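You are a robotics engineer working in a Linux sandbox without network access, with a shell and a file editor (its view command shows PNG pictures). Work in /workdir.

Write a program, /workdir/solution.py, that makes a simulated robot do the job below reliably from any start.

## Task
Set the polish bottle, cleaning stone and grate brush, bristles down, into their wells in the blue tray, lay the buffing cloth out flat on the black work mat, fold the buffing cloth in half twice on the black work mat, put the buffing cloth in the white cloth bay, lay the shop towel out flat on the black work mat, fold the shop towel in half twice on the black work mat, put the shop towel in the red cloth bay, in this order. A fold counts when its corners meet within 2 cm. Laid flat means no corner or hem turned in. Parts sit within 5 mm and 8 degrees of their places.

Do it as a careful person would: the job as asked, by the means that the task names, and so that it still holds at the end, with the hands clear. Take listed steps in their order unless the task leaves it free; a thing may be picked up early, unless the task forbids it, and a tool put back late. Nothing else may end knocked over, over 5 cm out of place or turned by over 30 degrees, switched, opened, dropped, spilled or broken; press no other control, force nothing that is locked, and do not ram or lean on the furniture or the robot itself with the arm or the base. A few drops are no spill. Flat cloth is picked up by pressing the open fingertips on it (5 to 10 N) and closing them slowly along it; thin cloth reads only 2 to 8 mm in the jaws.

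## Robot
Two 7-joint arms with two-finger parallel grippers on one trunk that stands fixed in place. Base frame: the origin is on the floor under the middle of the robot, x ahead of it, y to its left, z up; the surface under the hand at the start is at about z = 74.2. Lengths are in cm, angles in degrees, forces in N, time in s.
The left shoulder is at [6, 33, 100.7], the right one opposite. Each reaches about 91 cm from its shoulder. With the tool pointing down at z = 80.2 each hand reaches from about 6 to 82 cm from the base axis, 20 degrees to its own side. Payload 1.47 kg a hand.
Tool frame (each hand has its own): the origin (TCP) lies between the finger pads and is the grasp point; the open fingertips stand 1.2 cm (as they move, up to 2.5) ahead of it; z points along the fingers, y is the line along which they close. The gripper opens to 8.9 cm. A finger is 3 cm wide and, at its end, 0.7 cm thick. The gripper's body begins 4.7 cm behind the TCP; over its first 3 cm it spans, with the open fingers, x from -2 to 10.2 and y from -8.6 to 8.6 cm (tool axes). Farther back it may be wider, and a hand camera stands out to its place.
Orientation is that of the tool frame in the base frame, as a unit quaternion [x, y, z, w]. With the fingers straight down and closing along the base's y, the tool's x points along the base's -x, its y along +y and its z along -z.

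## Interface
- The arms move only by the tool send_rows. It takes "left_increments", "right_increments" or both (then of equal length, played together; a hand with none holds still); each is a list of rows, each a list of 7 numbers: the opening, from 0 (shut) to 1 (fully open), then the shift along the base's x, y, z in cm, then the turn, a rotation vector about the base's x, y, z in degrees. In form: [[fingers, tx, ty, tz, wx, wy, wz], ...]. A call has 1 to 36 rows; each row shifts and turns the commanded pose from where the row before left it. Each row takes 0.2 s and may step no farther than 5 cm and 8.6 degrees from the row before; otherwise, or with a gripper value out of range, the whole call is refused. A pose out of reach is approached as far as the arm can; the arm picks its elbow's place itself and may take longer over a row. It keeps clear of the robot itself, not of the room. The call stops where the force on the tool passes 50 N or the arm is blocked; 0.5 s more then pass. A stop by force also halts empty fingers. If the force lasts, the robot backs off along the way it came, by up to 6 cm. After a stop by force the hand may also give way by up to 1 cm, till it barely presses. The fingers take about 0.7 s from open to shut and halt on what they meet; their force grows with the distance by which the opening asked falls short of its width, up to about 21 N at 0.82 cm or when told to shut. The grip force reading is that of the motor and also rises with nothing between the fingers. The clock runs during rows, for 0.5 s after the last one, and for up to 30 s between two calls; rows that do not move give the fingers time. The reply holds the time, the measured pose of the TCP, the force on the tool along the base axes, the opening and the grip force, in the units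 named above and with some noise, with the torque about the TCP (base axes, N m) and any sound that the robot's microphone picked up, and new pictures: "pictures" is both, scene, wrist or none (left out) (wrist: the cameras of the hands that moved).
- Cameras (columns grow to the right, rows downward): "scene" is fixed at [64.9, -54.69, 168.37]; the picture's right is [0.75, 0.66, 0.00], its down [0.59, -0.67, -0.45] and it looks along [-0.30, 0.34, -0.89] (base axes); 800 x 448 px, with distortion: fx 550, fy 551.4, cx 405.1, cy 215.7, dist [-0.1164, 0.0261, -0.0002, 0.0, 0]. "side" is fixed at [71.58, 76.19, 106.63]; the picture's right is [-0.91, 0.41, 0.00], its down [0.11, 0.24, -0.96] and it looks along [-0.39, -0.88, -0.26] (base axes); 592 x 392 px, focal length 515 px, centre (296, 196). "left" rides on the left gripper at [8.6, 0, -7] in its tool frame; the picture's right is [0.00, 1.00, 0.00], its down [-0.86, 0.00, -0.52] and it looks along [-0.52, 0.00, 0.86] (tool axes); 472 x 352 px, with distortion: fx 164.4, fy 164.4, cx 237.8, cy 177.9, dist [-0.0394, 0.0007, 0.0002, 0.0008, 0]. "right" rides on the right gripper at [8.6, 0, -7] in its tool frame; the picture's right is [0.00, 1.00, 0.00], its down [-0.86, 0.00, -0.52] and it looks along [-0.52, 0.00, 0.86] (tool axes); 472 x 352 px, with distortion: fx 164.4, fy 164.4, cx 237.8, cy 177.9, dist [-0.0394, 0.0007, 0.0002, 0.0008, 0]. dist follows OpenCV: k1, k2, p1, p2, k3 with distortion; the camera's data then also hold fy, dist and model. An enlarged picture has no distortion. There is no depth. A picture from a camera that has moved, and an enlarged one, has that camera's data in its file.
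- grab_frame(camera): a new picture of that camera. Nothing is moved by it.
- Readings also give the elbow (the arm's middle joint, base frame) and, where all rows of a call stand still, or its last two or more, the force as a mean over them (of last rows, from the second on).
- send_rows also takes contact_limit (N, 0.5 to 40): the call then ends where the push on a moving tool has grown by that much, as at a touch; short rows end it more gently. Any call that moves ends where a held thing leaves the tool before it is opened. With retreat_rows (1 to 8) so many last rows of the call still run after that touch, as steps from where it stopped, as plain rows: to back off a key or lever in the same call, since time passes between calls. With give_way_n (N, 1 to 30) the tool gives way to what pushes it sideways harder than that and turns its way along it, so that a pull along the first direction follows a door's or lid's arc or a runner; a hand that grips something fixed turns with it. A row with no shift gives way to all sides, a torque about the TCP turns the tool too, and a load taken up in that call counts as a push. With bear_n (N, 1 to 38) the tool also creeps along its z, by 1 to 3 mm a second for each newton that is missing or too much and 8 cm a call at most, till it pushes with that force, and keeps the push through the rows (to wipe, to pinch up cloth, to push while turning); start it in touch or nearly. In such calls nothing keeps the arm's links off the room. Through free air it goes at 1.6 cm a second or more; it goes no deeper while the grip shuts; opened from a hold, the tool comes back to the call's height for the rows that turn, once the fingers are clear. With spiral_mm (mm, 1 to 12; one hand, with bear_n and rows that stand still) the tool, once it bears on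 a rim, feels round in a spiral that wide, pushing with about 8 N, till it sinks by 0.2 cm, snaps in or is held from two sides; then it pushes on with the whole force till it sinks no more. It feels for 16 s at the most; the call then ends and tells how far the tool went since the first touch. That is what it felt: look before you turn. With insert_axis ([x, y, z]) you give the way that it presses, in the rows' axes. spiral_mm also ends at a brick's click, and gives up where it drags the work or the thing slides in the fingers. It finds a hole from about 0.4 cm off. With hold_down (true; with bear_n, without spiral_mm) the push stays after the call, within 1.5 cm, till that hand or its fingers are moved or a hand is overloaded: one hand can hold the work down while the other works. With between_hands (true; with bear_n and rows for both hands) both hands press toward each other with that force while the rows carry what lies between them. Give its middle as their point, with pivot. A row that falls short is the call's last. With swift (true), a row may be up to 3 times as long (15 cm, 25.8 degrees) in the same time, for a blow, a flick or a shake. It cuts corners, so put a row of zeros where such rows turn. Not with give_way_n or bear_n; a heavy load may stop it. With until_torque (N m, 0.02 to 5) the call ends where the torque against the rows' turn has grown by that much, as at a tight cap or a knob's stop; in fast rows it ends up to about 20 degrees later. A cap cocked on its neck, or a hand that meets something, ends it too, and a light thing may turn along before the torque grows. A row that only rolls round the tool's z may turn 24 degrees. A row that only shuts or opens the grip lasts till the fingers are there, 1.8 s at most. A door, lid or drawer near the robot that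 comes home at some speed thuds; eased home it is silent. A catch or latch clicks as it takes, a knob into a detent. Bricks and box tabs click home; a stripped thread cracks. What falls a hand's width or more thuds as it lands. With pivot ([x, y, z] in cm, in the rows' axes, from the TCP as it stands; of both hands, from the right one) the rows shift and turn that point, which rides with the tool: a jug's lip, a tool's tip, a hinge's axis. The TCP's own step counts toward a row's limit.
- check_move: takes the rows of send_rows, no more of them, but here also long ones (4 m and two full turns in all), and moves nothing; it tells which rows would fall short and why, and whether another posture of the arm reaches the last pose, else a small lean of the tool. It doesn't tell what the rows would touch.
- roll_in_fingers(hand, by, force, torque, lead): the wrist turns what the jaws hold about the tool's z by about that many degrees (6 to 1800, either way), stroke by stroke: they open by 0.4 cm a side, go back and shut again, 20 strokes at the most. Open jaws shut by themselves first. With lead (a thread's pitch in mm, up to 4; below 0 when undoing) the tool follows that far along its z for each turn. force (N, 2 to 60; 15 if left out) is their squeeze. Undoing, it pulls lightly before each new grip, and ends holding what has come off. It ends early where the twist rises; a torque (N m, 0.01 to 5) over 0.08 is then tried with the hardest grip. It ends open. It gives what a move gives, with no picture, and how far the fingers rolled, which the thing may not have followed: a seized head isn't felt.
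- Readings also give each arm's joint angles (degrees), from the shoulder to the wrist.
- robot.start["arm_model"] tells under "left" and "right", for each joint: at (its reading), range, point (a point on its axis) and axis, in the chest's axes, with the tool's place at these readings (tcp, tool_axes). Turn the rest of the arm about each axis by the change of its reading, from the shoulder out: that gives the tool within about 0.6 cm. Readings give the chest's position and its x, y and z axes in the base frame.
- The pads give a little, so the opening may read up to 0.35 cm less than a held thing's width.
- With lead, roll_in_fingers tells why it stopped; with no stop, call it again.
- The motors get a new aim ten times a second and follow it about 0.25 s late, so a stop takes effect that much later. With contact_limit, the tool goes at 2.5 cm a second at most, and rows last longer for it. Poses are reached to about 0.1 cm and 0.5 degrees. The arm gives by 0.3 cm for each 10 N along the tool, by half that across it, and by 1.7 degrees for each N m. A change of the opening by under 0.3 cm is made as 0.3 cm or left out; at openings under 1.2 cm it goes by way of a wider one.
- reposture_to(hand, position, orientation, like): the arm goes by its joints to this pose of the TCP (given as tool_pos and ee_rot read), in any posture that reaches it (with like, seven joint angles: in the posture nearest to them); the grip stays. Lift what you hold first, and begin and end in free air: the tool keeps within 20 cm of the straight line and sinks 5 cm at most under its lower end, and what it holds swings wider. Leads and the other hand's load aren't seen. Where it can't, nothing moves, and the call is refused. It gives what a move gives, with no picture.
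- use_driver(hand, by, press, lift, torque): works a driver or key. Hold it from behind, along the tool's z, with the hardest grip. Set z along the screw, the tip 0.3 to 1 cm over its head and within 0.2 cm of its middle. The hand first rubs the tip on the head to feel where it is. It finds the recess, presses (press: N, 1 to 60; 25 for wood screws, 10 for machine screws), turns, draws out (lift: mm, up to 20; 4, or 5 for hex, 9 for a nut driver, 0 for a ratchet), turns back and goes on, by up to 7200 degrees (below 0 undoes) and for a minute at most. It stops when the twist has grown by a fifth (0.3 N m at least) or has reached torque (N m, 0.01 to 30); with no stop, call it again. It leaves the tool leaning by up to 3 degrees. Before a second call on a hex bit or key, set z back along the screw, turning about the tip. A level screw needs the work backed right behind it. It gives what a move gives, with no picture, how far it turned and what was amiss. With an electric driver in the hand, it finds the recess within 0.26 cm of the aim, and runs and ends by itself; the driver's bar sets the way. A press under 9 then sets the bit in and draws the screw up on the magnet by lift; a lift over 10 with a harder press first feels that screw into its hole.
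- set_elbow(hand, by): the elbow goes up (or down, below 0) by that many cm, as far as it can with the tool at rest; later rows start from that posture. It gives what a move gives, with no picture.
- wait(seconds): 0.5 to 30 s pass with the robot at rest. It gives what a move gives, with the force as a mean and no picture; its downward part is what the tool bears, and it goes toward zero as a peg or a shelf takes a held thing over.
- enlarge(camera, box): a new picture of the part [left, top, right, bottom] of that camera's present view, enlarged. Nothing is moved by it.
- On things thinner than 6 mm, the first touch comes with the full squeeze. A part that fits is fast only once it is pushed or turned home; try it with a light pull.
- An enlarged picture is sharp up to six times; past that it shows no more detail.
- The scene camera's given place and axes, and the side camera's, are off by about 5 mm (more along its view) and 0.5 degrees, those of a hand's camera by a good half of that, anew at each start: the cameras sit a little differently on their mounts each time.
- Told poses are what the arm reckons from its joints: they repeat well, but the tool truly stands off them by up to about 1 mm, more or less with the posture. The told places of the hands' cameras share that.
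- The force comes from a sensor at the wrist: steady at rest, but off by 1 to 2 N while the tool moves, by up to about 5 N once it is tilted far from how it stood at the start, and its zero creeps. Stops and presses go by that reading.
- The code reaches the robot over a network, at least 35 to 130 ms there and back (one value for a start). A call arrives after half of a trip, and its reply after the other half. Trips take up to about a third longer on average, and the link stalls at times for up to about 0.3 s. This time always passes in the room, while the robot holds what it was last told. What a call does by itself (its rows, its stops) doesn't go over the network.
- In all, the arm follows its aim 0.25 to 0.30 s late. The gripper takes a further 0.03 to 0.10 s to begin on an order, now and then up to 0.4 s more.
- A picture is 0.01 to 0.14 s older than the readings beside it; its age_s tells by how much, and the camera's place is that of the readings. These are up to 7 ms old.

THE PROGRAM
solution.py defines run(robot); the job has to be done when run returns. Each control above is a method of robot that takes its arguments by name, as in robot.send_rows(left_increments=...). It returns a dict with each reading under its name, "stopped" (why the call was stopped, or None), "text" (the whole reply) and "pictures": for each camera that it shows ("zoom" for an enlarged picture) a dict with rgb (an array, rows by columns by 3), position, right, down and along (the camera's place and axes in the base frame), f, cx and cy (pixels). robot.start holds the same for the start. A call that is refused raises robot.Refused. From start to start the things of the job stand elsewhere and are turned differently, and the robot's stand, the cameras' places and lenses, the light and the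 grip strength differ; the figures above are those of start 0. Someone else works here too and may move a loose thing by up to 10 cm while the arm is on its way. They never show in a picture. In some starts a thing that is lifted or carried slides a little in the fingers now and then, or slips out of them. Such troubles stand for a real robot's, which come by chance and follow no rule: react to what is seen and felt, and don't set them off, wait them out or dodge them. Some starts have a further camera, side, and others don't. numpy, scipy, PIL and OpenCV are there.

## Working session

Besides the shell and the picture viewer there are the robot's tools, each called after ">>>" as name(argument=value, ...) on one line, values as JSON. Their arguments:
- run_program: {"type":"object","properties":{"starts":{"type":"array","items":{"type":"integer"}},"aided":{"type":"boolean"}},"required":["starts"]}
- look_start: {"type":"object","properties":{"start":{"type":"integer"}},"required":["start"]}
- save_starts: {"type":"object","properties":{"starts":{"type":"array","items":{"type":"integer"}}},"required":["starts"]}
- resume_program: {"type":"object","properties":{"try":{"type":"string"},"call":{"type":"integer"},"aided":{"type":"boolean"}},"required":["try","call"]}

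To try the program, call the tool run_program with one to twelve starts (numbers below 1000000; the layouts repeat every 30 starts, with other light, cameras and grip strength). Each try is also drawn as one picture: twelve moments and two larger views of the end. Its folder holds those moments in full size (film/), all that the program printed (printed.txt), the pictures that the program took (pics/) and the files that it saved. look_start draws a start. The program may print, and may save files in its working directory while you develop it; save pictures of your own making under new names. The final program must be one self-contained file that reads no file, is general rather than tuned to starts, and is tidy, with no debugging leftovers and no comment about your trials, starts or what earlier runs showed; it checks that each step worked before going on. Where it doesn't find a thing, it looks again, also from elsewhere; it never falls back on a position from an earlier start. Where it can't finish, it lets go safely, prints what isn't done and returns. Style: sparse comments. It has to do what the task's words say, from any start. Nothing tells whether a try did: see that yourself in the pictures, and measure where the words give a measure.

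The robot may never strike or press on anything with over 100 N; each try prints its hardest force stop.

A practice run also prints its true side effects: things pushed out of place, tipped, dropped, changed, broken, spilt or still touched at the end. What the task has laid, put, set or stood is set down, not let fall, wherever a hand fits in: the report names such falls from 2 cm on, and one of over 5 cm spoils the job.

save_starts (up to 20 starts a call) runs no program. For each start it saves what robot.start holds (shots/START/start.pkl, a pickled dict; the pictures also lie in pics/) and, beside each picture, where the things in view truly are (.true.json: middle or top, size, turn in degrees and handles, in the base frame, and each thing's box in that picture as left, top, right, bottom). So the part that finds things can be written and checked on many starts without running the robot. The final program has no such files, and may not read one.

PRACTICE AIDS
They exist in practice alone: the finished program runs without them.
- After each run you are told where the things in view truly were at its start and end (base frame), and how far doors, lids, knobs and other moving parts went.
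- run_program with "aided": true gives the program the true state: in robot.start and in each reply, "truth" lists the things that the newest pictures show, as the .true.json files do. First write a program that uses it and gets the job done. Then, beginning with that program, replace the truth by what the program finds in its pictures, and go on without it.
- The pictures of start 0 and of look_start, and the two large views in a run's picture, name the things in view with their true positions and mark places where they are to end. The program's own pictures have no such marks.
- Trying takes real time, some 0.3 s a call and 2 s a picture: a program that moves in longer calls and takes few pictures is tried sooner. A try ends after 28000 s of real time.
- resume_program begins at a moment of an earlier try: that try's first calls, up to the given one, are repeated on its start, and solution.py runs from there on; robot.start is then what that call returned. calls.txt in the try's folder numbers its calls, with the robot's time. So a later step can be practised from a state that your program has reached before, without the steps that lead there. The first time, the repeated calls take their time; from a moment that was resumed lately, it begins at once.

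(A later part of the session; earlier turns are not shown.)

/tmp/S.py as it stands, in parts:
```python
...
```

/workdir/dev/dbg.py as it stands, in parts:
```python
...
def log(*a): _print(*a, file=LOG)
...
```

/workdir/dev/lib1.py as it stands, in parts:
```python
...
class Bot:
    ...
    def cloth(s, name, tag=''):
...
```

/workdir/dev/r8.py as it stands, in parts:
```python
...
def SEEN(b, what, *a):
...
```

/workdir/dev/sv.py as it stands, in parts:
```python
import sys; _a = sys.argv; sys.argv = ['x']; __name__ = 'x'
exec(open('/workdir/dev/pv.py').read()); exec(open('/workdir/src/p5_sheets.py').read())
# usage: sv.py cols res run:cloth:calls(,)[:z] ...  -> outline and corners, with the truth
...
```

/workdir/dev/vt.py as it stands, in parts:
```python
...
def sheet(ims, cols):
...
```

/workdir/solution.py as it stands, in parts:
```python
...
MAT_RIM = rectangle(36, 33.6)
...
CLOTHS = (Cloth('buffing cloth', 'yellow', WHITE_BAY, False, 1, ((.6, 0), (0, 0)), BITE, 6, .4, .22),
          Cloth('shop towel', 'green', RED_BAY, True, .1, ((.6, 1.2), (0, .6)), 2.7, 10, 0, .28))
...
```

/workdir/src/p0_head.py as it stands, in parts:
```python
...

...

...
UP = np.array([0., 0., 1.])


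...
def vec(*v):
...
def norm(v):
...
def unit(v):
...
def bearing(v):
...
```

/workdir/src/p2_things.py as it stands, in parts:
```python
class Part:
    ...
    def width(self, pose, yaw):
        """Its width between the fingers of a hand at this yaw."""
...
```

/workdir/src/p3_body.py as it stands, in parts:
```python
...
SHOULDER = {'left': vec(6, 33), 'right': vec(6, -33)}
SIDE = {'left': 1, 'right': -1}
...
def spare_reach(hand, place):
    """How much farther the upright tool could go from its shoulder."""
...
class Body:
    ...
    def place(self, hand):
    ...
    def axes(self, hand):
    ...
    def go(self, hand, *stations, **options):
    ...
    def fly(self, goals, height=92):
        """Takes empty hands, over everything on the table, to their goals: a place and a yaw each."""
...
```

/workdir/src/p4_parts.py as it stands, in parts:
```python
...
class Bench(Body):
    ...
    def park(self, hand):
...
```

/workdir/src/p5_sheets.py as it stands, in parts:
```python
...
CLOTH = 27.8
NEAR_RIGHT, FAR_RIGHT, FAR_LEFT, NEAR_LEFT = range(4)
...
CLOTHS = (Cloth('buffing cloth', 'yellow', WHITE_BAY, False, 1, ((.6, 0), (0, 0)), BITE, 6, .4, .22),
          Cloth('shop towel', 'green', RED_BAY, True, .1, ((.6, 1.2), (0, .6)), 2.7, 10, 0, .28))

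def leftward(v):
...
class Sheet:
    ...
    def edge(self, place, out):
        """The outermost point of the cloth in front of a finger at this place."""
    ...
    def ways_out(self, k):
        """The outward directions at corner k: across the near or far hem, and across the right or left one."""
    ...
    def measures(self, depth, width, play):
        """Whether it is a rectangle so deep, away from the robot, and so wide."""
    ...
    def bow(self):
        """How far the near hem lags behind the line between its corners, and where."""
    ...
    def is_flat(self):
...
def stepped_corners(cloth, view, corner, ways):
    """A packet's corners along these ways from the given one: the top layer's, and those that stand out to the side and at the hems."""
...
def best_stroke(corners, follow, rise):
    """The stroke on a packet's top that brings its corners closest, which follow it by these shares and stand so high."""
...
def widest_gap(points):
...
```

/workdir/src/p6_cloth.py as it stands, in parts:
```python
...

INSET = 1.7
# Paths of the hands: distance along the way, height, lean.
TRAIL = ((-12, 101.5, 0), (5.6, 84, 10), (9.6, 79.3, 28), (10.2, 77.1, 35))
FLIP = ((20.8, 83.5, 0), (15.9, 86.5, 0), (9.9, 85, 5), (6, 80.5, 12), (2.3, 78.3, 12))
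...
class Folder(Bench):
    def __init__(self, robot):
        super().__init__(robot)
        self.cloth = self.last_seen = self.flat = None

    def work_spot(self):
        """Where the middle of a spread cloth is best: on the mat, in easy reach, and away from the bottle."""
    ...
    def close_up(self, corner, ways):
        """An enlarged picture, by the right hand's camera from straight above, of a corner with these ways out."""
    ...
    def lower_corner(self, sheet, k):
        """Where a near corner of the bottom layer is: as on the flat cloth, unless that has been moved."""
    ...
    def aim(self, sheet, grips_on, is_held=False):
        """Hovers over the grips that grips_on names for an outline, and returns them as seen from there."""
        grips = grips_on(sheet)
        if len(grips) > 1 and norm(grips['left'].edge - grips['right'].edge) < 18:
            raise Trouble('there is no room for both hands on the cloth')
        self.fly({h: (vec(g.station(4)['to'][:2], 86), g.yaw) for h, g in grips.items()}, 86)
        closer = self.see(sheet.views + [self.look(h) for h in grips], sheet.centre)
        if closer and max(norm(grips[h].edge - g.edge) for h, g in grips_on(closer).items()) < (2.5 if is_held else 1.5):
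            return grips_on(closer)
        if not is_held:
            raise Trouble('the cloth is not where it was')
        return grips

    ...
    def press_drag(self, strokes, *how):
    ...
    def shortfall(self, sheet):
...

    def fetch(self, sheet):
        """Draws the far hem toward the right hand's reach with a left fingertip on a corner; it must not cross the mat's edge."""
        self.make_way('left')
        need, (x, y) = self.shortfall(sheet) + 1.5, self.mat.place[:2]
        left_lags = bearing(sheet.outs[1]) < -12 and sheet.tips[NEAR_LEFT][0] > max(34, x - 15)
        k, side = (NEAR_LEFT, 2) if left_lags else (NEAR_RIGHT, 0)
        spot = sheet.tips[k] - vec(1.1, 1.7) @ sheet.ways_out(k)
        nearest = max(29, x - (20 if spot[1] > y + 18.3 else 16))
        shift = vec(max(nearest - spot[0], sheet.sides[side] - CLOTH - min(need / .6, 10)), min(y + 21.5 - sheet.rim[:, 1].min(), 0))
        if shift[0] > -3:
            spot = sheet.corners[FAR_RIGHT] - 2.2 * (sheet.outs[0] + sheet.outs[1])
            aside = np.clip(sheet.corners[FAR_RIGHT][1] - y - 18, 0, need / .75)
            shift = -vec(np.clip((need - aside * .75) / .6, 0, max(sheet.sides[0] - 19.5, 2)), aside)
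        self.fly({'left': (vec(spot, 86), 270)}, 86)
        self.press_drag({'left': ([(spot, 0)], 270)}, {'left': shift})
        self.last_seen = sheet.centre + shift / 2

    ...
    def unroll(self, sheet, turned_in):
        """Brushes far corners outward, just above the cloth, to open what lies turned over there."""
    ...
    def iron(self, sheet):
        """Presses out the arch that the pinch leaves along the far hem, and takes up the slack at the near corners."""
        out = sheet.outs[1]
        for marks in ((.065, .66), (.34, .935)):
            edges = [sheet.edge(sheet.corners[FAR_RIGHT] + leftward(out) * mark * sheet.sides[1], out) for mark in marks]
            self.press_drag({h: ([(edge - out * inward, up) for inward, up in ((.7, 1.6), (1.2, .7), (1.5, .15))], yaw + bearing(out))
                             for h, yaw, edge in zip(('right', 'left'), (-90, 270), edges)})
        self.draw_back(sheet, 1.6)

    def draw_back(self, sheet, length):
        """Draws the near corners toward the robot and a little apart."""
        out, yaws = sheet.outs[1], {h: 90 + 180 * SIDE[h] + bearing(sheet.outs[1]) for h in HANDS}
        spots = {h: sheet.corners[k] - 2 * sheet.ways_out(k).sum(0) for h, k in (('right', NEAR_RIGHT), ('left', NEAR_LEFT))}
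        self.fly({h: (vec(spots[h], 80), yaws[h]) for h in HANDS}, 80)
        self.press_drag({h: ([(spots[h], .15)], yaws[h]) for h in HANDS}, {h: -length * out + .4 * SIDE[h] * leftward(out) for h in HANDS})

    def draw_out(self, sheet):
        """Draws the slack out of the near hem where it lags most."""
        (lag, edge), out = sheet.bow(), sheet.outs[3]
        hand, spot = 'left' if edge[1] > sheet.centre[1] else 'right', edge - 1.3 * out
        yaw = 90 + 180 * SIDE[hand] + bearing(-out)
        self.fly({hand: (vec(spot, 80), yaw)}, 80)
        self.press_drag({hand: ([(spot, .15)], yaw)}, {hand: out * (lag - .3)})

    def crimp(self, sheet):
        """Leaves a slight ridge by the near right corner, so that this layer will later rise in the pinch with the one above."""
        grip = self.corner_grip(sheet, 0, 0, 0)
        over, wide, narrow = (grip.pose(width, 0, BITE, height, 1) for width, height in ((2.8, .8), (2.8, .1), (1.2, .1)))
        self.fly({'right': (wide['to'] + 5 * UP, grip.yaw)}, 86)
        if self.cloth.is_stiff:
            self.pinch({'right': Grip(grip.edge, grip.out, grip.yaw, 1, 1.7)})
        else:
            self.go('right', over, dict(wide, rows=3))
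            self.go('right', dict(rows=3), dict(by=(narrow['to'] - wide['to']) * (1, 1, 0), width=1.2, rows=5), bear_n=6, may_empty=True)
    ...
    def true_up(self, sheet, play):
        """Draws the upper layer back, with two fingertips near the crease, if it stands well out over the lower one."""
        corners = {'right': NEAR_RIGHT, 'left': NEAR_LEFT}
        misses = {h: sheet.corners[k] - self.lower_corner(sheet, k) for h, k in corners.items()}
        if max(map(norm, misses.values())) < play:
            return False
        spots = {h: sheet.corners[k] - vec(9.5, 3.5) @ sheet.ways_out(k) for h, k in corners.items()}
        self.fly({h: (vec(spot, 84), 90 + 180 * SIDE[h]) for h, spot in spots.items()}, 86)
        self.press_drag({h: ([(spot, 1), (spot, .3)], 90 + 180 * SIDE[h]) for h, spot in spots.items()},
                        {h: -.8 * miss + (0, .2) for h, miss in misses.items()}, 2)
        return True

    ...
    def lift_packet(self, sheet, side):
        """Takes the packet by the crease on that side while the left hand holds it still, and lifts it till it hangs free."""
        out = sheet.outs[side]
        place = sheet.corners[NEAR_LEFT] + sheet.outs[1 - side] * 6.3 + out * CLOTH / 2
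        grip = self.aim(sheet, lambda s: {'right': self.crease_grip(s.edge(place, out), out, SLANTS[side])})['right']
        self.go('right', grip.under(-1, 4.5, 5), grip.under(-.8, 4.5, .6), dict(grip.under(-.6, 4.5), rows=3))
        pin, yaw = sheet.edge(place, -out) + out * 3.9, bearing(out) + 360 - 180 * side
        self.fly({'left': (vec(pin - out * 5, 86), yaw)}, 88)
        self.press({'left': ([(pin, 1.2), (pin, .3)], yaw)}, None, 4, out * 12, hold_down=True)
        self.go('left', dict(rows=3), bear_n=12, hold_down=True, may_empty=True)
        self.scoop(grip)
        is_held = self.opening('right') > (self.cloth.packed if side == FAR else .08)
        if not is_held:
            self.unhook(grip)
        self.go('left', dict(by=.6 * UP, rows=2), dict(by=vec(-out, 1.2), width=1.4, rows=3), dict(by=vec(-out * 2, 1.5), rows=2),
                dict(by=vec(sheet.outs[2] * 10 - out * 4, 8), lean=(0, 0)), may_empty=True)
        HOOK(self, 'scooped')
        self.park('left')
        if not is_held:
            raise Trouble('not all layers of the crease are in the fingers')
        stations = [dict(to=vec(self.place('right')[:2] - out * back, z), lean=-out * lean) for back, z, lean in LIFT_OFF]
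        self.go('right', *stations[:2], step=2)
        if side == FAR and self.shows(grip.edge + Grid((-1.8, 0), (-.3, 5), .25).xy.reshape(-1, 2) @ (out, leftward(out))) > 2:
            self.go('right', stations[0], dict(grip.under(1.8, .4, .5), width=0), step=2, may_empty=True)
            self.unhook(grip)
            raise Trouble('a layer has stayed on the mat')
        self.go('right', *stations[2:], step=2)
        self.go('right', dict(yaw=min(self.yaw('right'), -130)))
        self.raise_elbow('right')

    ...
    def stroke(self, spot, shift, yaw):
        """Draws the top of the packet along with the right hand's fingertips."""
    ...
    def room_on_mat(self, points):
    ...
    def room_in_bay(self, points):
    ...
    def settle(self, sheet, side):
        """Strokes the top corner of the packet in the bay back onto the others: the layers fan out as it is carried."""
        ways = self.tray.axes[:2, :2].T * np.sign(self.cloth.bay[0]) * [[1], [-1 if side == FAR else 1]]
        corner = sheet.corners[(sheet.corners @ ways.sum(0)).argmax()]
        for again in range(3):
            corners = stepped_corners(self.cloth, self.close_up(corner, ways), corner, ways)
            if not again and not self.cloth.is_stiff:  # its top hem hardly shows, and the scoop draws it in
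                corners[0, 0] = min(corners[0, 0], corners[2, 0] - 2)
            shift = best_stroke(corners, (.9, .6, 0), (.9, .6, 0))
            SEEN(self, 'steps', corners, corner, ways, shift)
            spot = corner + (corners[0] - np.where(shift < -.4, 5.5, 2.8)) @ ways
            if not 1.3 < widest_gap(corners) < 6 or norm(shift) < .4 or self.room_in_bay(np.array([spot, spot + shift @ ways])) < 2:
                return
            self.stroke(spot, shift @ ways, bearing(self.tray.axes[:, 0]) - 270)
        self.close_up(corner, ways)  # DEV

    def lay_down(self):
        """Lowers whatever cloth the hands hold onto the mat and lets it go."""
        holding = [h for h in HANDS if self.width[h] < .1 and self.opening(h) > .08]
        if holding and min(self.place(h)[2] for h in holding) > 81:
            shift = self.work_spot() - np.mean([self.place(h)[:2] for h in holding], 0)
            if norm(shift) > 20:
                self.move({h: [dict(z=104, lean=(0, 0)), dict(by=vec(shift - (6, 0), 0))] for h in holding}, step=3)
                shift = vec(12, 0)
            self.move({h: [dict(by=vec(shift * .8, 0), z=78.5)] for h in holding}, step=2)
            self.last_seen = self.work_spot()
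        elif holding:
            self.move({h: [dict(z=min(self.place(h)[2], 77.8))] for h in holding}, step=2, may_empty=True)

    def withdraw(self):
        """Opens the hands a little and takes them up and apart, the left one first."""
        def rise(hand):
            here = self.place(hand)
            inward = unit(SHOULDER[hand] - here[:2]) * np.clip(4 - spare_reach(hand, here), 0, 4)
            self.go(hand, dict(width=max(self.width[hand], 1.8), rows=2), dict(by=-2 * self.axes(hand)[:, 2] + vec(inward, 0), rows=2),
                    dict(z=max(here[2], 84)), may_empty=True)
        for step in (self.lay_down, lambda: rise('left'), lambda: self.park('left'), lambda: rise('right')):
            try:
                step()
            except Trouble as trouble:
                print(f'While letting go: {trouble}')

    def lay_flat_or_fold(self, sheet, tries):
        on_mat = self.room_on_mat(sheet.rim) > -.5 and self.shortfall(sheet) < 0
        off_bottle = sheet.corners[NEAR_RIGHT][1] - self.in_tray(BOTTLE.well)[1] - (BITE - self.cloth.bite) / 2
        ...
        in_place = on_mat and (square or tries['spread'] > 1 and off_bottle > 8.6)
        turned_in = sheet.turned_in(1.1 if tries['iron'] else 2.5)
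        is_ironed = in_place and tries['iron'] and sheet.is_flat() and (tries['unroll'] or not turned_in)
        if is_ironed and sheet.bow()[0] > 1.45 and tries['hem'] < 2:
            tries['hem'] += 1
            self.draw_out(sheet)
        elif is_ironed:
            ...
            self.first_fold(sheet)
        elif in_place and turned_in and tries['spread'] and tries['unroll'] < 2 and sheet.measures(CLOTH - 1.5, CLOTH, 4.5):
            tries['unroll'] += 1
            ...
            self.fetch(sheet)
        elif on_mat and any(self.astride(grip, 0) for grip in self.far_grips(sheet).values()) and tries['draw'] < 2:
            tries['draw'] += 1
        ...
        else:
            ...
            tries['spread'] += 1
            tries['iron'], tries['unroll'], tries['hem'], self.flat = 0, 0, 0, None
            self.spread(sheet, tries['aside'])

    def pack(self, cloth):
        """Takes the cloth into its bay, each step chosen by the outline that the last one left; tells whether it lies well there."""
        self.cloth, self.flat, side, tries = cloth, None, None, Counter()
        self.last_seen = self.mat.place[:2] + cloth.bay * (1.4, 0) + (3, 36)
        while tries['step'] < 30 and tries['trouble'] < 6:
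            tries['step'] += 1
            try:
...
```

```bash
cd /workdir; cp src/p6_cloth.py dev/p6_120.py; cp src/p5_sheets.py dev/p5_120.py; python3 - <<'E'
import re
p='src/p6_cloth.py'; s=open(p).read()
def rep(a,b):
    global s
    assert s.count(a)==1,(s.count(a),a)
    s=s.replace(a,b)

rep("""        self.cloth = self.last_seen = self.flat = None
""","""        self.cloth = self.last_seen = self.flat = None
        self.doubts = 0
""")
rep("""        if closer and max(norm(grips[h].edge - g.edge) for h, g in grips_on(closer).items()) < (2.5 if is_held else 1.5):
            return grips_on(closer)
        if not is_held:
            raise""","""        if closer and max(norm(grips[h].edge - g.edge) for h, g in grips_on(closer).items()) < 1.5 + is_held + 2 * self.doubts:
            self.doubts = 0
            return grips_on(closer)
        if not is_held:
            self.doubts += 1
            raise""")
rep("""        need, (x, y) = self.shortfall(sheet) + 1.5, self.mat.place[:2]
""","""        need, (x, y) = need + 1.5, self.mat.place[:2]
""")
rep("""    def fetch(self, sheet):
        \"\"\"Draws the far hem toward the right hand's reach with a left fingertip on a corner; it must not cross the mat's edge.\"\"\"""",
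"""    def fetch(self, sheet, need):
        \"\"\"Draws the far hem so much nearer with a left fingertip on a corner; it must not cross the mat's edge.\"\"\"""")
a=s.index("        self.draw_back(sheet, 1.6)\n"); b=s.index("    def draw_out(")
s=s[:a]+'''        self.draw_back(sheet, 1.6)

    def draw_near_corners(self, sheet, shifts):
        """Draws near corners along with a fingertip each, as far as the mat goes."""
        strokes = {}
        for h in shifts:
            spot = sheet.corners[NEAR[h]] - 2 * sheet.ways_out(NEAR[h]).sum(0)
            strokes[h] = [(spot, .15)], 90 + 180 * SIDE[h] + bearing(sheet.outs[1])
            while self.room_on_mat(spot + shifts[h]) < min(1.6, self.room_on_mat(spot)) - .1:
                shifts[h] = shifts[h] * .9
        self.fly({h: (vec(way[0][0], 80), yaw) for h, (way, yaw) in strokes.items()}, 80)
        self.press_drag(strokes, shifts)

    def draw_back(self, sheet, length):
        """Draws the near corners toward the robot and a little apart; one that lags far, all the way into line with the far hem."""
        out, shifts = sheet.outs[1], {}
        for h, far in (('right', FAR_RIGHT), ('left', FAR_LEFT)):
            lag = sheet.corners[far] - out * CLOTH - sheet.corners[NEAR[h]]
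            shifts[h] = .4 * SIDE[h] * leftward(out) + (unit(lag) * min(norm(lag) + .8, 7) if -lag @ out > 1.8 else -length * out)
        self.draw_near_corners(sheet, shifts)

    def untuck(self, sheet, hands):
        """Rolls near corners off what is turned under there, by drawing them inward."""
        self.draw_near_corners(sheet, {h: -sheet.ways_out(NEAR[h]).sum(0) * min(1.6 * sheet.gaps[NEAR[h]], 3.5) for h in hands})

'''+s[b:]
rep("""        corners = {'right': NEAR_RIGHT, 'left': NEAR_LEFT}
        misses = {h: sheet.corners[k] - self.lower_corner(sheet, k) for h, k in corners.items()}""","""        misses = {h: sheet.corners[k] - self.lower_corner(sheet, k) for h, k in NEAR.items()}""")
rep("""@ sheet.ways_out(k) for h, k in corners.items()}""","""@ sheet.ways_out(k) for h, k in NEAR.items()}""")
rep("""INSET = 1.7
""","""INSET = 1.7
NEAR = {'right': NEAR_RIGHT, 'left': NEAR_LEFT}
""")
rep("""        self.go('left', dict(by=.6 * UP, rows=2), dict(by=vec(-out, 1.2), width=1.4, rows=3), dict(by=vec(-out * 2, 1.5), rows=2),
                dict(by=vec(sheet.outs[2] * 10 - out * 4, 8), lean=(0, 0)), may_empty=True)
""","""        try:
            self.go('left', dict(by=.6 * UP, rows=2), dict(by=vec(-out, 1.2), width=1.4, rows=3), dict(by=vec(-out * 2, 1.5), rows=2),
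                    dict(by=vec(sheet.outs[2] * 10 - out * 4, 8), lean=(0, 0)), may_empty=True)
        except Trouble:
            self.rise('left')
""")
a=s.index("    def withdraw(self):"); b=s.index("            try:\n                step()")
s=s[:a]+'''    def rise(self, hand):
        here = self.place(hand)
        inward = unit(SHOULDER[hand] - here[:2]) * np.clip(4 - spare_reach(hand, here), 0, 4)
        self.go(hand, dict(width=max(self.width[hand], 1.8), rows=2), dict(by=-2 * self.axes(hand)[:, 2] + vec(inward, 0), rows=2),
                dict(z=max(here[2], 84)), may_empty=True)

    def withdraw(self):
        """Opens the hands a little and takes them up and apart, the left one first."""
        for step in (self.lay_down, lambda: self.rise('left'), lambda: self.park('left'), lambda: self.rise('right')):
'''+s[b:]
a=s.index("        for again in range(3):\n            corners = stepped_corners"); b=s.index("    def lay_down(")
s=s[:a]+'''        for again in range(3):
            top, aside, ahead = stepped_corners(self.cloth, self.close_up(corner, ways), corner, ways)
            if not again:
                first, lowest = (aside, ahead), [ahead]
                top[0] = top[0] if self.cloth.is_stiff else min(top[0], ahead[0] - 1.6)  # a thin top hem hardly shows
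            else:
                lowest = [point for point in first if max((point - aside) @ (.6, 1), (point - ahead) @ (1, .45)) < .3] or lowest
            between = [point for point in (aside, ahead) if min(norm(point - low) for low in lowest) > .4]
            corners, follow = np.array([top] + between + lowest), vec(.9, [.6] * len(between), [0] * len(lowest))
            shift = best_stroke(corners, follow, follow)
            gain = widest_gap(corners) - widest_gap(corners + np.outer(follow, shift))
            SEEN(self, 'steps', corners, corner, ways, shift)
            spot = corner + (top - np.where(shift < -.4, 5.5, 2.8)) @ ways
            if not 1.3 < widest_gap(corners) < 6 or gain < .25 or self.room_in_bay(np.array([spot, spot + shift @ ways])) < 2:
                return
            self.stroke(spot, shift @ ways, bearing(self.tray.axes[:, 0]) - 270)
        self.close_up(corner, ways)  # DEV

'''+s[b:]
a=s.index("        turned_in = sheet.turned_in("); b=s.index("        if is_ironed and sheet.bow()")
s=s[:a]+'''        is_spread = (in_place or on_mat and tries['spread']) and sheet.measures(CLOTH - 2, CLOTH - .5, 5.5)
        turned_in = sheet.turned_in(1.1 if tries['iron'] else 2.5)
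        tucked = [h for h, k in NEAR.items() if sheet.gaps[k] > .95]
        is_ironed = in_place and tries['iron'] and sheet.is_flat() and (tries['unroll'] or not turned_in)
        need = max(self.shortfall(sheet), sheet.corners[FAR_LEFT][0] - 67 if tries['step'] == 1 else -1)
'''+s[b:]
a=s.index("        elif in_place and turned_in"); b=s.index("        elif on_mat and any(self.astride")
s=s[:a]+'''        elif is_spread and tucked and tries['untuck'] < 2:
            tries['untuck'], tries['iron'] = tries['untuck'] + 1, 0
            self.untuck(sheet, tucked)
        elif is_spread and turned_in and tries['unroll'] < 2 and tries['untuck'] <= tries['iron']:
            tries['unroll'] += 1
            self.unroll(sheet, turned_in)
        elif is_spread and tries['iron'] < 2 - sheet.is_flat():
            tries['iron'] += 1
            self.iron(sheet)
        elif need > -.7:
            self.fetch(sheet, need)
'''+s[b:]
rep("""            tries['iron'], tries['unroll'], tries['hem'], self.flat = 0, 0, 0, None
""","""            tries['iron'] = tries['unroll'] = tries['untuck'] = tries['hem'] = 0
            self.flat = None
""")
open(p,'w').write(s)
p='src/p5_sheets.py'; s=open(p).read()
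rep("((.6, 1.2), (0, .6))","((.6, 1.2), (.35, .5))")
open(p,'w').write(s)
E
grep -n "def vec" -A3 src/p0_head.py; cat dev/rs2.sh dev/s1.py dev/r8.py | head -120; grep -n "steps" -B3 -A10 dev/*.py | grep -A14 "def SEEN" | head -50
```

```text
18:def vec(*v):
19-    return np.hstack(v).astype(float)
20-
21-
cd /workdir; echo "S = $(grep -h '^STATE' runs/$1/log.txt | head -1 | sed -E 's/^STATE ([0-9]+ )?//')" > /tmp/S.py
cat >> /tmp/S.py <<'F'
def run(robot):
    b = restore(robot, S)
    try: body(b)
    except Exception: print(traceback.format_exc()[-100:]); log(traceback.format_exc())
F
sh dev/mk.sh dev/r8.py /tmp/S.py $2
def body(b):
    b.cloth = CLOTHS[0]; WATCH[0] = b.cloth.name; b.last_seen = b.work_spot() + (-7, 7)
    sheet = b.inspect(); b.park('left'); b.put_away(sheet, FAR)
    sheet = b.inspect(); STEP(b, 'bay', sheet); b.settle(sheet, FAR); STEP(b, 'square', b.inspect())
trace(Folder, 'unroll', 'draw_out', 'unhook', 'crimp', 'true_up', 'square_up', 'withdraw', 'iron', 'scoop', 'settle', 'lift_packet')
STAGE = ['']
J = lambda a: str(np.round(a, 1).tolist()).replace(' ', '')
def line4(cloth):
    c = true(cloth); D = np.linalg.norm(c[:, None] - c, axis=-1); H = np.linalg.norm((c[:, None] - c)[..., :2], axis=-1)
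    return f'c0 {J(c[0])} rel {J(c[1:] - c[0])} max {D.max():.1f} xy {H.max():.1f}'
def SEEN(b, what, *a):
    c = true(b.cloth)[:, :2]
    if what == 'corners':
        ends, bottom, ways, gap, shift = a
        log('RESULT   corners', f'gap {gap:.1f} shift {J(shift)} err c0 {J(ways @ (bottom - c[0]))}', *[f'c{k + 1} {J(e - ways @ (c[k + 1] - bottom))}' for k, e in enumerate(ends)])
    elif what == 'steps':
        corners, corner, ways, shift = a; T = (c - corner) @ np.linalg.inv(ways); C = true(b.cloth); mm = lambda x: str(np.round(x * 10).astype(int).tolist()).replace(' ', '')
        log('RESULT   steps', b.cloth.tint, 'true', mm(T[1:] - T[0]), 'z', mm(C[1:, 2] - C[0, 2]), f'max {widest_gap(C):.1f}', 'seen', mm(corners - T[0]), 'shift', mm(shift))
    else: log('RESULT  ', what, *[x if isinstance(x, str) else J(x) for x in a])
def HOOK(b, what, *a):
    if what == 'close': log('CLOSE2', b.cloth.tint, STAGE[0], a[0], CALLS[0], a[1].round(2).tolist(), a[2].round(3).tolist()); return
    if what in ('scooped', 'over', 'unbrushed'):
        tr(b); log('RESULT', b.cloth.tint, what, '#%d' % CALLS[0], line4(b.cloth))
        if what == 'over' and PEEK: peek(b, b.place('right') - 7 * UP, 11, 'scene')
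        return
    if what in ('loose', 'drawn', 'closed') and PEEK:
        tr(b); log('RESULT', b.cloth.tint, what, '#%d' % CALLS[0], line4(b.cloth), b.force('right'))
    if what in ('loose', 'drawn'): return
    if what == 'right': zoom(b, 'right', (170, 130, 302, 230))
    log('RESULT   hook', what, 'op', b.opening('right'), b.opening('left'), 'gf', b.now['right_gripper_force'])
def STEP(b, what, s):
    cloth = b.cloth; STAGE[0] = what
    if s is None: tr(b)
    c = true(cloth); D = np.linalg.norm(c[:, None] - c, axis=-1)
    if what in ('fold2', 'bay', 'square'): line = line4(cloth)
    elif what == 'fold1': line = f'{J(c[2] - c[1])} {J(c[3] - c[0])} max {max(D[1, 2], D[0, 3]):.1f}'
    else: line = f"open {TRUTH[cloth.name]['lies_open']} top {TRUTH[cloth.name]['top_z']} {J(c)}"
    log('RESULT', cloth.tint, what, '#%d' % CALLS[0], line)
    if s: log('RESULT   seen', f'area {s.area:.0f} sides {s.sides.round(1)} gaps {s.gaps.round(1)} corners {J(s.corners)}'); state(b)
PEEK = False
def run(robot):
    b = Folder(Spy(robot)); BENCH[0] = b; MOST[0] = 12
    v = min(POSES, key=lambda p: norm(vec(p[1]) - vec(robot.start['right_tool_pos'], robot.start['left_tool_pos'])))[0]; log('RESULT variant', VARIANTS[v % len(VARIANTS)]); [setattr(CLOTHS[k[0] == 'g'], k[2:], x) for k, x in VARIANTS[v % len(VARIANTS)].items()]
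    try:
        views = b.survey()
        for part in PARTS: b.stow(part, views)
        b.park('right'); b.calibrate_left(); state(b)
        for cloth in CLOTHS: log('RESULT packed', b.pack(cloth))
        b.back_off()
    except Exception: print(traceback.format_exc()[-100:]); log(traceback.format_exc())
```

```bash
cd /workdir; python3 - <<'E'
p='src/p6_cloth.py'; s=open(p).read()
def rep(a,b):
    global s
    assert s.count(a)==1,(s.count(a),a)
    s=s.replace(a,b)
rep("""        strokes = {}
        for h in shifts:
""","""        strokes, axes = {}, self.mat.axes[:2, :2]
        for h in shifts:
""")
rep("""            while self.room_on_mat(spot + shifts[h]) < min(1.6, self.room_on_mat(spot)) - .1:
                shifts[h] = shifts[h] * .9
""","""            start = (spot - self.mat.place[:2]) @ axes
            limit = np.maximum(MAT_RIM[0] - 1.5, np.abs(start))
            shifts[h] = axes @ (np.clip(start + shifts[h] @ axes, -limit, limit) - start)
""")
rep("""        tucked = [h for h, k in NEAR.items() if sheet.gaps[k] > .95]
""","""        tucked = [h for h, k in NEAR.items() if sheet.gaps[k] > .95]
        is_drawn = is_spread and (tries['iron'] or not tries['untuck'])
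""")
rep("elif is_spread and tucked and tries['untuck'] < 2:","elif is_drawn and tucked and tries['untuck'] < 2:")
rep("elif is_spread and turned_in and tries['unroll'] < 2 and tries['untuck'] <= tries['iron']:","elif is_drawn and turned_in and tries['unroll'] < 2:")
rep("def pack(self, cloth):","def pack(self, cloth, spreads=0):  # DEV2")
rep("""        self.last_seen = self.mat.place[:2] + cloth.bay * (1.4, 0) + (3, 36)
""","""        self.last_seen = self.mat.place[:2] + cloth.bay * (1.4, 0) + (3, 36)
        if spreads: tries['spread'], tries['step'], self.last_seen = spreads, 1, self.work_spot()  # DEV
""")
open(p,'w').write(s)
E
sed -i "s/^trace(Folder, 'unroll',/trace(Folder, 'untuck', 'unroll',/" dev/r8.py
cat > dev/s2.py <<'E'
def body(b):
    WATCH[0] = CLOTHS[1].name
    log('RESULT packed', b.pack(CLOTHS[1], 1))
E
grep -n "MAT_RIM =\|def rectangle" -A2 src/*.py | head; sed -n 1,60p dev/dbg.py | grep -n "def restore" -A14; grep -n '#235 \|#236 ' runs/120_start20/calls.txt runs/120_start20/log.txt | cut -c1-120; sed -n 233,237p runs/120_start20/calls.txt | cut -c1-150; sh dev/rs2.sh 120_start20 dev/s2.py; python3 -m pyflakes solution.py | head
```

```text
src/p1_vision.py:100:def rectangle(length, width, centre=(0, 0)):
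src/p1_vision.py-101-    return np.array([[1, 1], [-1, 1], [-1, -1], [1, -1]]) * vec(length, width) / 2 + centre
src/p1_vision.py-102-
--
src/p2_things.py:33:MAT_RIM = rectangle(36, 33.6)
src/p2_things.py-34-WORK_MAT = Model(rings=[layers((MAT_RIM, 0))], spacing=1)
src/p2_things.py-35-WHITE_BAY, RED_BAY, BAY_SIZE = vec(-9, -3.2), vec(9, -3.2), vec(17.6, 18)
runs/120_start20/log.txt:509:   #235 t410.3 send  l [50.57  4.08 82.02] F[0.1, 0.3, 0.3] op 1.79 gf 0.0 ey 23 j7 120 J[4
runs/120_start20/log.txt:511:   #236 t412.6 send  l [42.16  3.8  93.93] F[-0.4, 0.0, 0.2] op 1.79 gf 0.0 ey 29 j7 129 J[
233 397.4 s send_rows
234 402.5 s send_rows
235 410.3 s send_rows
236 412.6 s send_rows
237 412.7 s grab_frame
python3.13: No module named pyflakes
```

>>> resume_program(try="120_start20", call=235, aided=true)

```text
start 20: the program ran to its end; ended at 768 s after 217 calls; force stops 1, the hardest at 50 N; side effects: none; picture: runs/121_start20/film.png
truly, at the start (base frame, cm): polish bottle middle [32.5, -13.7, 80.1], turned -112.0 degrees; cleaning stone middle [52.8, -9.1, 76.3], turned -90.0 degrees; grate brush middle [44.1, -17.9, 76.1], turned -9.0 degrees; buffing cloth middle [29.0, 28.2, 74.5], its own corners [[18.3, 41.8, 74.1], [21.2, 14.8, 74.1], [39.0, 14.7, 74.1], [38.6, 40.8, 74.1]], 63% lying open; black work mat top [40.6, -11.1, 74.2], turned -90.0 degrees; white cloth bay top [31.6, -45.3, 74.3], turned -90.0 degrees; shop towel middle [55.9, 24.6, 74.8], its own corners [[52.4, 39.4, 74.1], [40.7, 15.8, 74.2], [62.0, 9.8, 74.1], [69.9, 34.3, 74.1]], 61% lying open; red cloth bay top [49.6, -45.3, 74.3], turned -90.0 degrees; care kit tray middle [40.6, -42.1, 75.5], turned -90.0 degrees
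truly, at the end (base frame, cm): polish bottle middle [27.8, -32.4, 80.3], turned -112.0 degrees; cleaning stone middle [36.5, -32.4, 76.5], turned -90.0 degrees; grate brush middle [49.9, -32.5, 76.3], turned -90.0 degrees; buffing cloth middle [30.4, -45.3, 74.9], its own corners [[24.1, -38.4, 74.5], [23.0, -39.8, 75.9], [24.4, -37.7, 75.5], [24.6, -38.7, 74.6]], 27% lying open; black work mat top [40.6, -11.1, 74.2], turned -90.0 degrees; white cloth bay top [31.4, -45.3, 74.3], turned -90.0 degrees; shop towel middle [48.1, -43.8, 75.1], its own corners [[57.5, -48.7, 74.5], [50.1, -50.7, 75.7], [54.6, -50.1, 75.5], [53.4, -51.7, 75.0]], 28% lying open; red cloth bay top [49.4, -45.4, 74.3], turned -90.0 degrees; care kit tray middle [40.4, -42.1, 75.5], turned -90.0 degrees; polish carton middle [82.2, 34.3, 80.5], turned -90.0 degrees
```

```bash
cd /workdir; grep ' -> inspect\|      true\|^spread\|^iron\|^unroll\|^untuck\|^draw_\|^first_fold\|^fetch\|RESULT\|PRINT' runs/121_start20/log.txt | awk '!/      true/{if(t&&/inspect/)print t; t=""; print; next} {t=$0}' | sed -E 's/^(spread|iron|unroll|untuck|first_fold) .*/\1/' | cut -c1-190
```

```text
      true [[28.6,3.8,74.3],[34.0,-21.9,74.3],[55.5,-21.4,74.3],[55.1,5.5,74.3]] d [26.3 21.5 26.9 26.6 36.9 34.6] open 0.92 top 76.6
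 -> inspect [area 694 corners [[31.1, -23.8], [55.5, -22.5], [55.4, 5.4], [28.5, 4.0]] sides [24.44 27.89 27.   27.97] gaps [1.61 0.17 0.5  0.32]]
untuck
      true [[28.6,3.8,74.3],[34.5,-19.6,74.3],[55.6,-21.4,74.3],[55.1,5.5,74.3]] d [24.1 21.2 26.9 26.6 36.9 32.5] open 0.89 top 76.9
 -> inspect [area 672 corners [[32.6, -22.5], [55.5, -22.7], [55.6, 5.3], [28.4, 3.9]] sides [22.89 27.97 27.2  26.73] gaps [1.24 0.2  0.58 0.34]]
iron
      true [[27.1,4.3,74.3],[29.1,-19.8,74.3],[53.6,-23.5,74.3],[54.8,4.0,74.3]] d [24.2 24.8 27.5 27.7 38.4 35. ] open 0.97 top 76.4
 -> inspect [area 731 corners [[26.2, -22.3], [53.8, -23.9], [55.3, 3.7], [27.1, 4.5]] sides [27.66 27.69 28.17 26.82] gaps [1.58 0.45 0.6  0.34]]
untuck
      true [[27.1,4.3,74.3],[29.5,-18.6,74.3],[53.6,-23.5,74.3],[54.8,4.0,74.3]] d [23.  24.6 27.5 27.7 38.4 33.9] open 0.95 top 77.1
 -> inspect [area 712 corners [[28.0, -21.5], [53.6, -24.4], [55.3, 3.8], [27.0, 4.5]] sides [25.8  28.24 28.28 26.  ] gaps [1.74 0.83 0.69 0.38]]
iron
      true [[25.7,4.7,74.3],[27.7,-20.0,74.3],[53.2,-23.4,74.3],[53.7,4.3,74.3]] d [24.8 25.7 27.7 28.  39.3 35.6] open 1.0 top 75.1
 -> inspect [area 759 corners [[25.2, -22.6], [53.4, -23.9], [54.1, 4.1], [25.7, 4.8]] sides [28.23 27.94 28.39 27.41] gaps [1.72 0.48 0.48 0.24]]
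iron
      true [[24.4,5.0,74.3],[27.3,-19.9,74.6],[52.1,-23.1,74.3],[52.4,4.6,74.3]] d [25.1 25.  27.7 28.  39.5 35.1] open 1.0 top 74.9
 -> inspect [area 764 corners [[24.5, -22.9], [52.2, -23.5], [52.8, 4.2], [24.3, 5.1]] sides [27.68 27.68 28.48 27.94] gaps [1.8  0.38 0.5  0.25]]
spread
      true [[28.5,5.3,74.3],[31.4,-20.3,74.3],[56.2,-22.1,75.4],[55.3,4.7,74.4]] d [25.8 24.9 26.8 26.8 39.  34.6] open 0.97 top 75.7
 -> inspect [area 733 corners [[28.9, -22.7], [56.9, -22.5], [55.4, 4.6], [28.3, 5.5]] sides [27.98 27.14 27.09 28.15] gaps [1.75 0.16 0.36 0.35]]
untuck
      true [[28.5,5.3,74.3],[31.7,-19.0,74.3],[56.2,-22.1,75.4],[55.3,4.7,74.4]] d [24.5 24.7 26.8 26.8 39.  33.4] open 0.94 top 76.2
 -> inspect [area 716 corners [[30.4, -22.0], [56.9, -22.8], [55.4, 4.5], [28.3, 5.5]] sides [26.48 27.34 27.19 27.57] gaps [1.83 0.48 0.38 0.41]]
iron
      true [[27.2,5.4,74.3],[31.3,-19.4,74.3],[55.9,-22.0,74.8],[54.9,5.1,74.3]] d [25.1 24.7 27.1 27.7 39.7 34. ] open 0.98 top 75.6
 -> inspect [area 742 corners [[28.9, -21.7], [56.3, -22.7], [55.1, 4.9], [27.0, 5.6]] sides [27.37 27.63 28.14 27.33] gaps [1.68 0.54 0.35 0.35]]
untuck
      true [[27.2,5.4,74.3],[31.2,-18.9,74.3],[55.9,-22.0,74.8],[54.9,5.1,74.3]] d [24.6 24.9 27.1 27.7 39.7 33.7] open 0.95 top 76.3
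 -> inspect [area 719 corners [[30.9, -20.7], [56.3, -22.8], [55.1, 4.9], [26.8, 5.5]] sides [25.53 27.79 28.28 26.54] gaps [1.39 0.71 0.46 0.36]]
iron
      true [[26.2,5.4,74.3],[28.7,-21.9,74.3],[55.6,-21.4,74.9],[54.1,5.7,74.3]] d [27.4 26.9 27.1 27.9 39.8 37.5] open 1.0 top 75.3
 -> inspect [area 749 corners [[28.6, -22.4], [56.1, -21.7], [54.2, 5.4], [26.1, 5.5]] sides [27.48 27.14 28.13 28.05] gaps [0.37 0.19 0.32 0.3 ]]
RESULT green flat #113 open 1.0 top 75.3 [[26.2,5.4,74.3],[28.7,-21.9,74.3],[55.6,-21.4,74.9],[54.1,5.7,74.3]]
RESULT   seen area 749 sides [27.5 27.1 28.1 28.1] gaps [0.4 0.2 0.3 0.3] corners [[28.6,-22.4],[56.1,-21.7],[54.2,5.4],[26.1,5.5]]
first_fold
      true [[26.1,5.4,74.3],[29.7,-22.0,74.3],[27.6,-20.8,74.8],[27.2,6.6,75.5]] d [27.6  2.5 27.4  2.  26.2 28.7] open 0.5 top 77.3
 -> inspect [area 367 corners [[27.3, -22.2], [42.5, -21.9], [37.7, 5.5], [26.0, 6.2]] sides [15.14 27.79 11.67 28.45] gaps [1.18 0.75 0.35 0.73]]
RESULT green fold1 #141 [-2.1,1.2,0.5] [1.1,1.2,1.2] max 2.5
RESULT   seen area 367 sides [15.1 27.8 11.7 28.5] gaps [1.2 0.8 0.4 0.7] corners [[27.3,-22.2],[42.5,-21.9],[37.7,5.5],[26.0,6.2]]
RESULT   hook right op 0.27 2.39 gf 19.7
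RESULT   hook left op 0.27 0.27 gf 19.9
RESULT   behind 0.0 336
RESULT green unbrushed #167 c0 [26.1,5.3,74.3] rel [[1.9,-0.7,1.5],[-0.3,-1.5,0.7],[1.2,1.3,0.6]] max 3.2 xy 3.2
      true [[26.1,5.3,74.3],[28.2,5.8,75.6],[25.8,3.9,74.9],[27.3,6.6,74.8]] d [2.5 3.1 3.1 1.8 1.6 1.4] open 0.26 top 77.9
 -> inspect [area 182 corners [[26.0, -8.1], [41.6, -6.7], [39.1, 5.9], [25.4, 6.2]] sides [15.69 12.84 13.71 14.33] gaps [0.83 1.22 0.83 1.19]]
RESULT green fold2 #171 c0 [26.1,5.3,74.3] rel [[2.1,0.5,1.3],[-0.3,-1.4,0.6],[1.2,1.3,0.5]] max 3.1 xy 3.1
RESULT   seen area 182 sides [15.7 12.8 13.7 14.3] gaps [0.8 1.2 0.8 1.2] corners [[26.0,-8.1],[41.6,-6.7],[39.1,5.9],[25.4,6.2]]
RESULT   hook closed op 0.8 0.0 gf 17.8
RESULT   hook closed op 0.46 0.0 gf 27.8
RESULT green scooped #200 c0 [26.3,5.4,74.3] rel [[3.2,0.4,1.3],[-0.2,-1.4,0.9],[1.2,1.2,0.6]] max 3.9 xy 3.8
RESULT   behind 0.0 120
RESULT green over #208 c0 [48.2,-48.3,87.7] rel [[4.7,-1.1,6.6],[2.5,-0.8,2.7],[2.6,-2.3,3.8]] max 8.2 xy 4.8
      true [[57.5,-48.7,74.5],[50.1,-50.7,75.7],[54.6,-50.1,75.5],[53.4,-51.7,75.0]] d [7.8 4.5 2.1 5.1 3.4 3.5] open 0.28 top 78.0
 -> inspect [area 215 corners [[40.5, -51.1], [57.9, -50.8], [55.1, -35.3], [40.3, -37.0]] sides [17.38 15.73 14.97 14.1 ] gaps [0.51 2.46 0.96 1.28]]
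RESULT green bay #212 c0 [57.5,-48.7,74.5] rel [[-7.4,-2.0,1.2],[-2.9,-1.4,1.0],[-4.1,-3.0,0.5]] max 7.8 xy 7.7
RESULT   seen area 215 sides [17.4 15.7 15.  14.1] gaps [0.5 2.5 1.  1.3] corners [[40.5,-51.1],[57.9,-50.8],[55.1,-35.3],[40.3,-37.0]]
RESULT   steps green true [[-74,19],[-29,14],[-41,30]] z [12,10,5] max 7.8 seen [[-72,14],[-42,28],[-1,-1]] shift [20,-16]
 -> inspect [area 209 corners [[40.6, -51.3], [57.9, -50.8], [55.1, -35.4], [40.6, -37.8]] sides [17.37 15.6  14.78 13.44] gaps [0.46 2.42 1.1  0.87]]
RESULT green square #217 c0 [57.5,-48.7,74.5] rel [[-7.4,-2.0,1.2],[-2.9,-1.4,1.0],[-4.1,-3.0,0.5]] max 7.8 xy 7.7
RESULT   seen area 209 sides [17.4 15.6 14.8 13.4] gaps [0.5 2.4 1.1 0.9] corners [[40.6,-51.3],[57.9,-50.8],[55.1,-35.4],[40.6,-37.8]]
RESULT packed False
```

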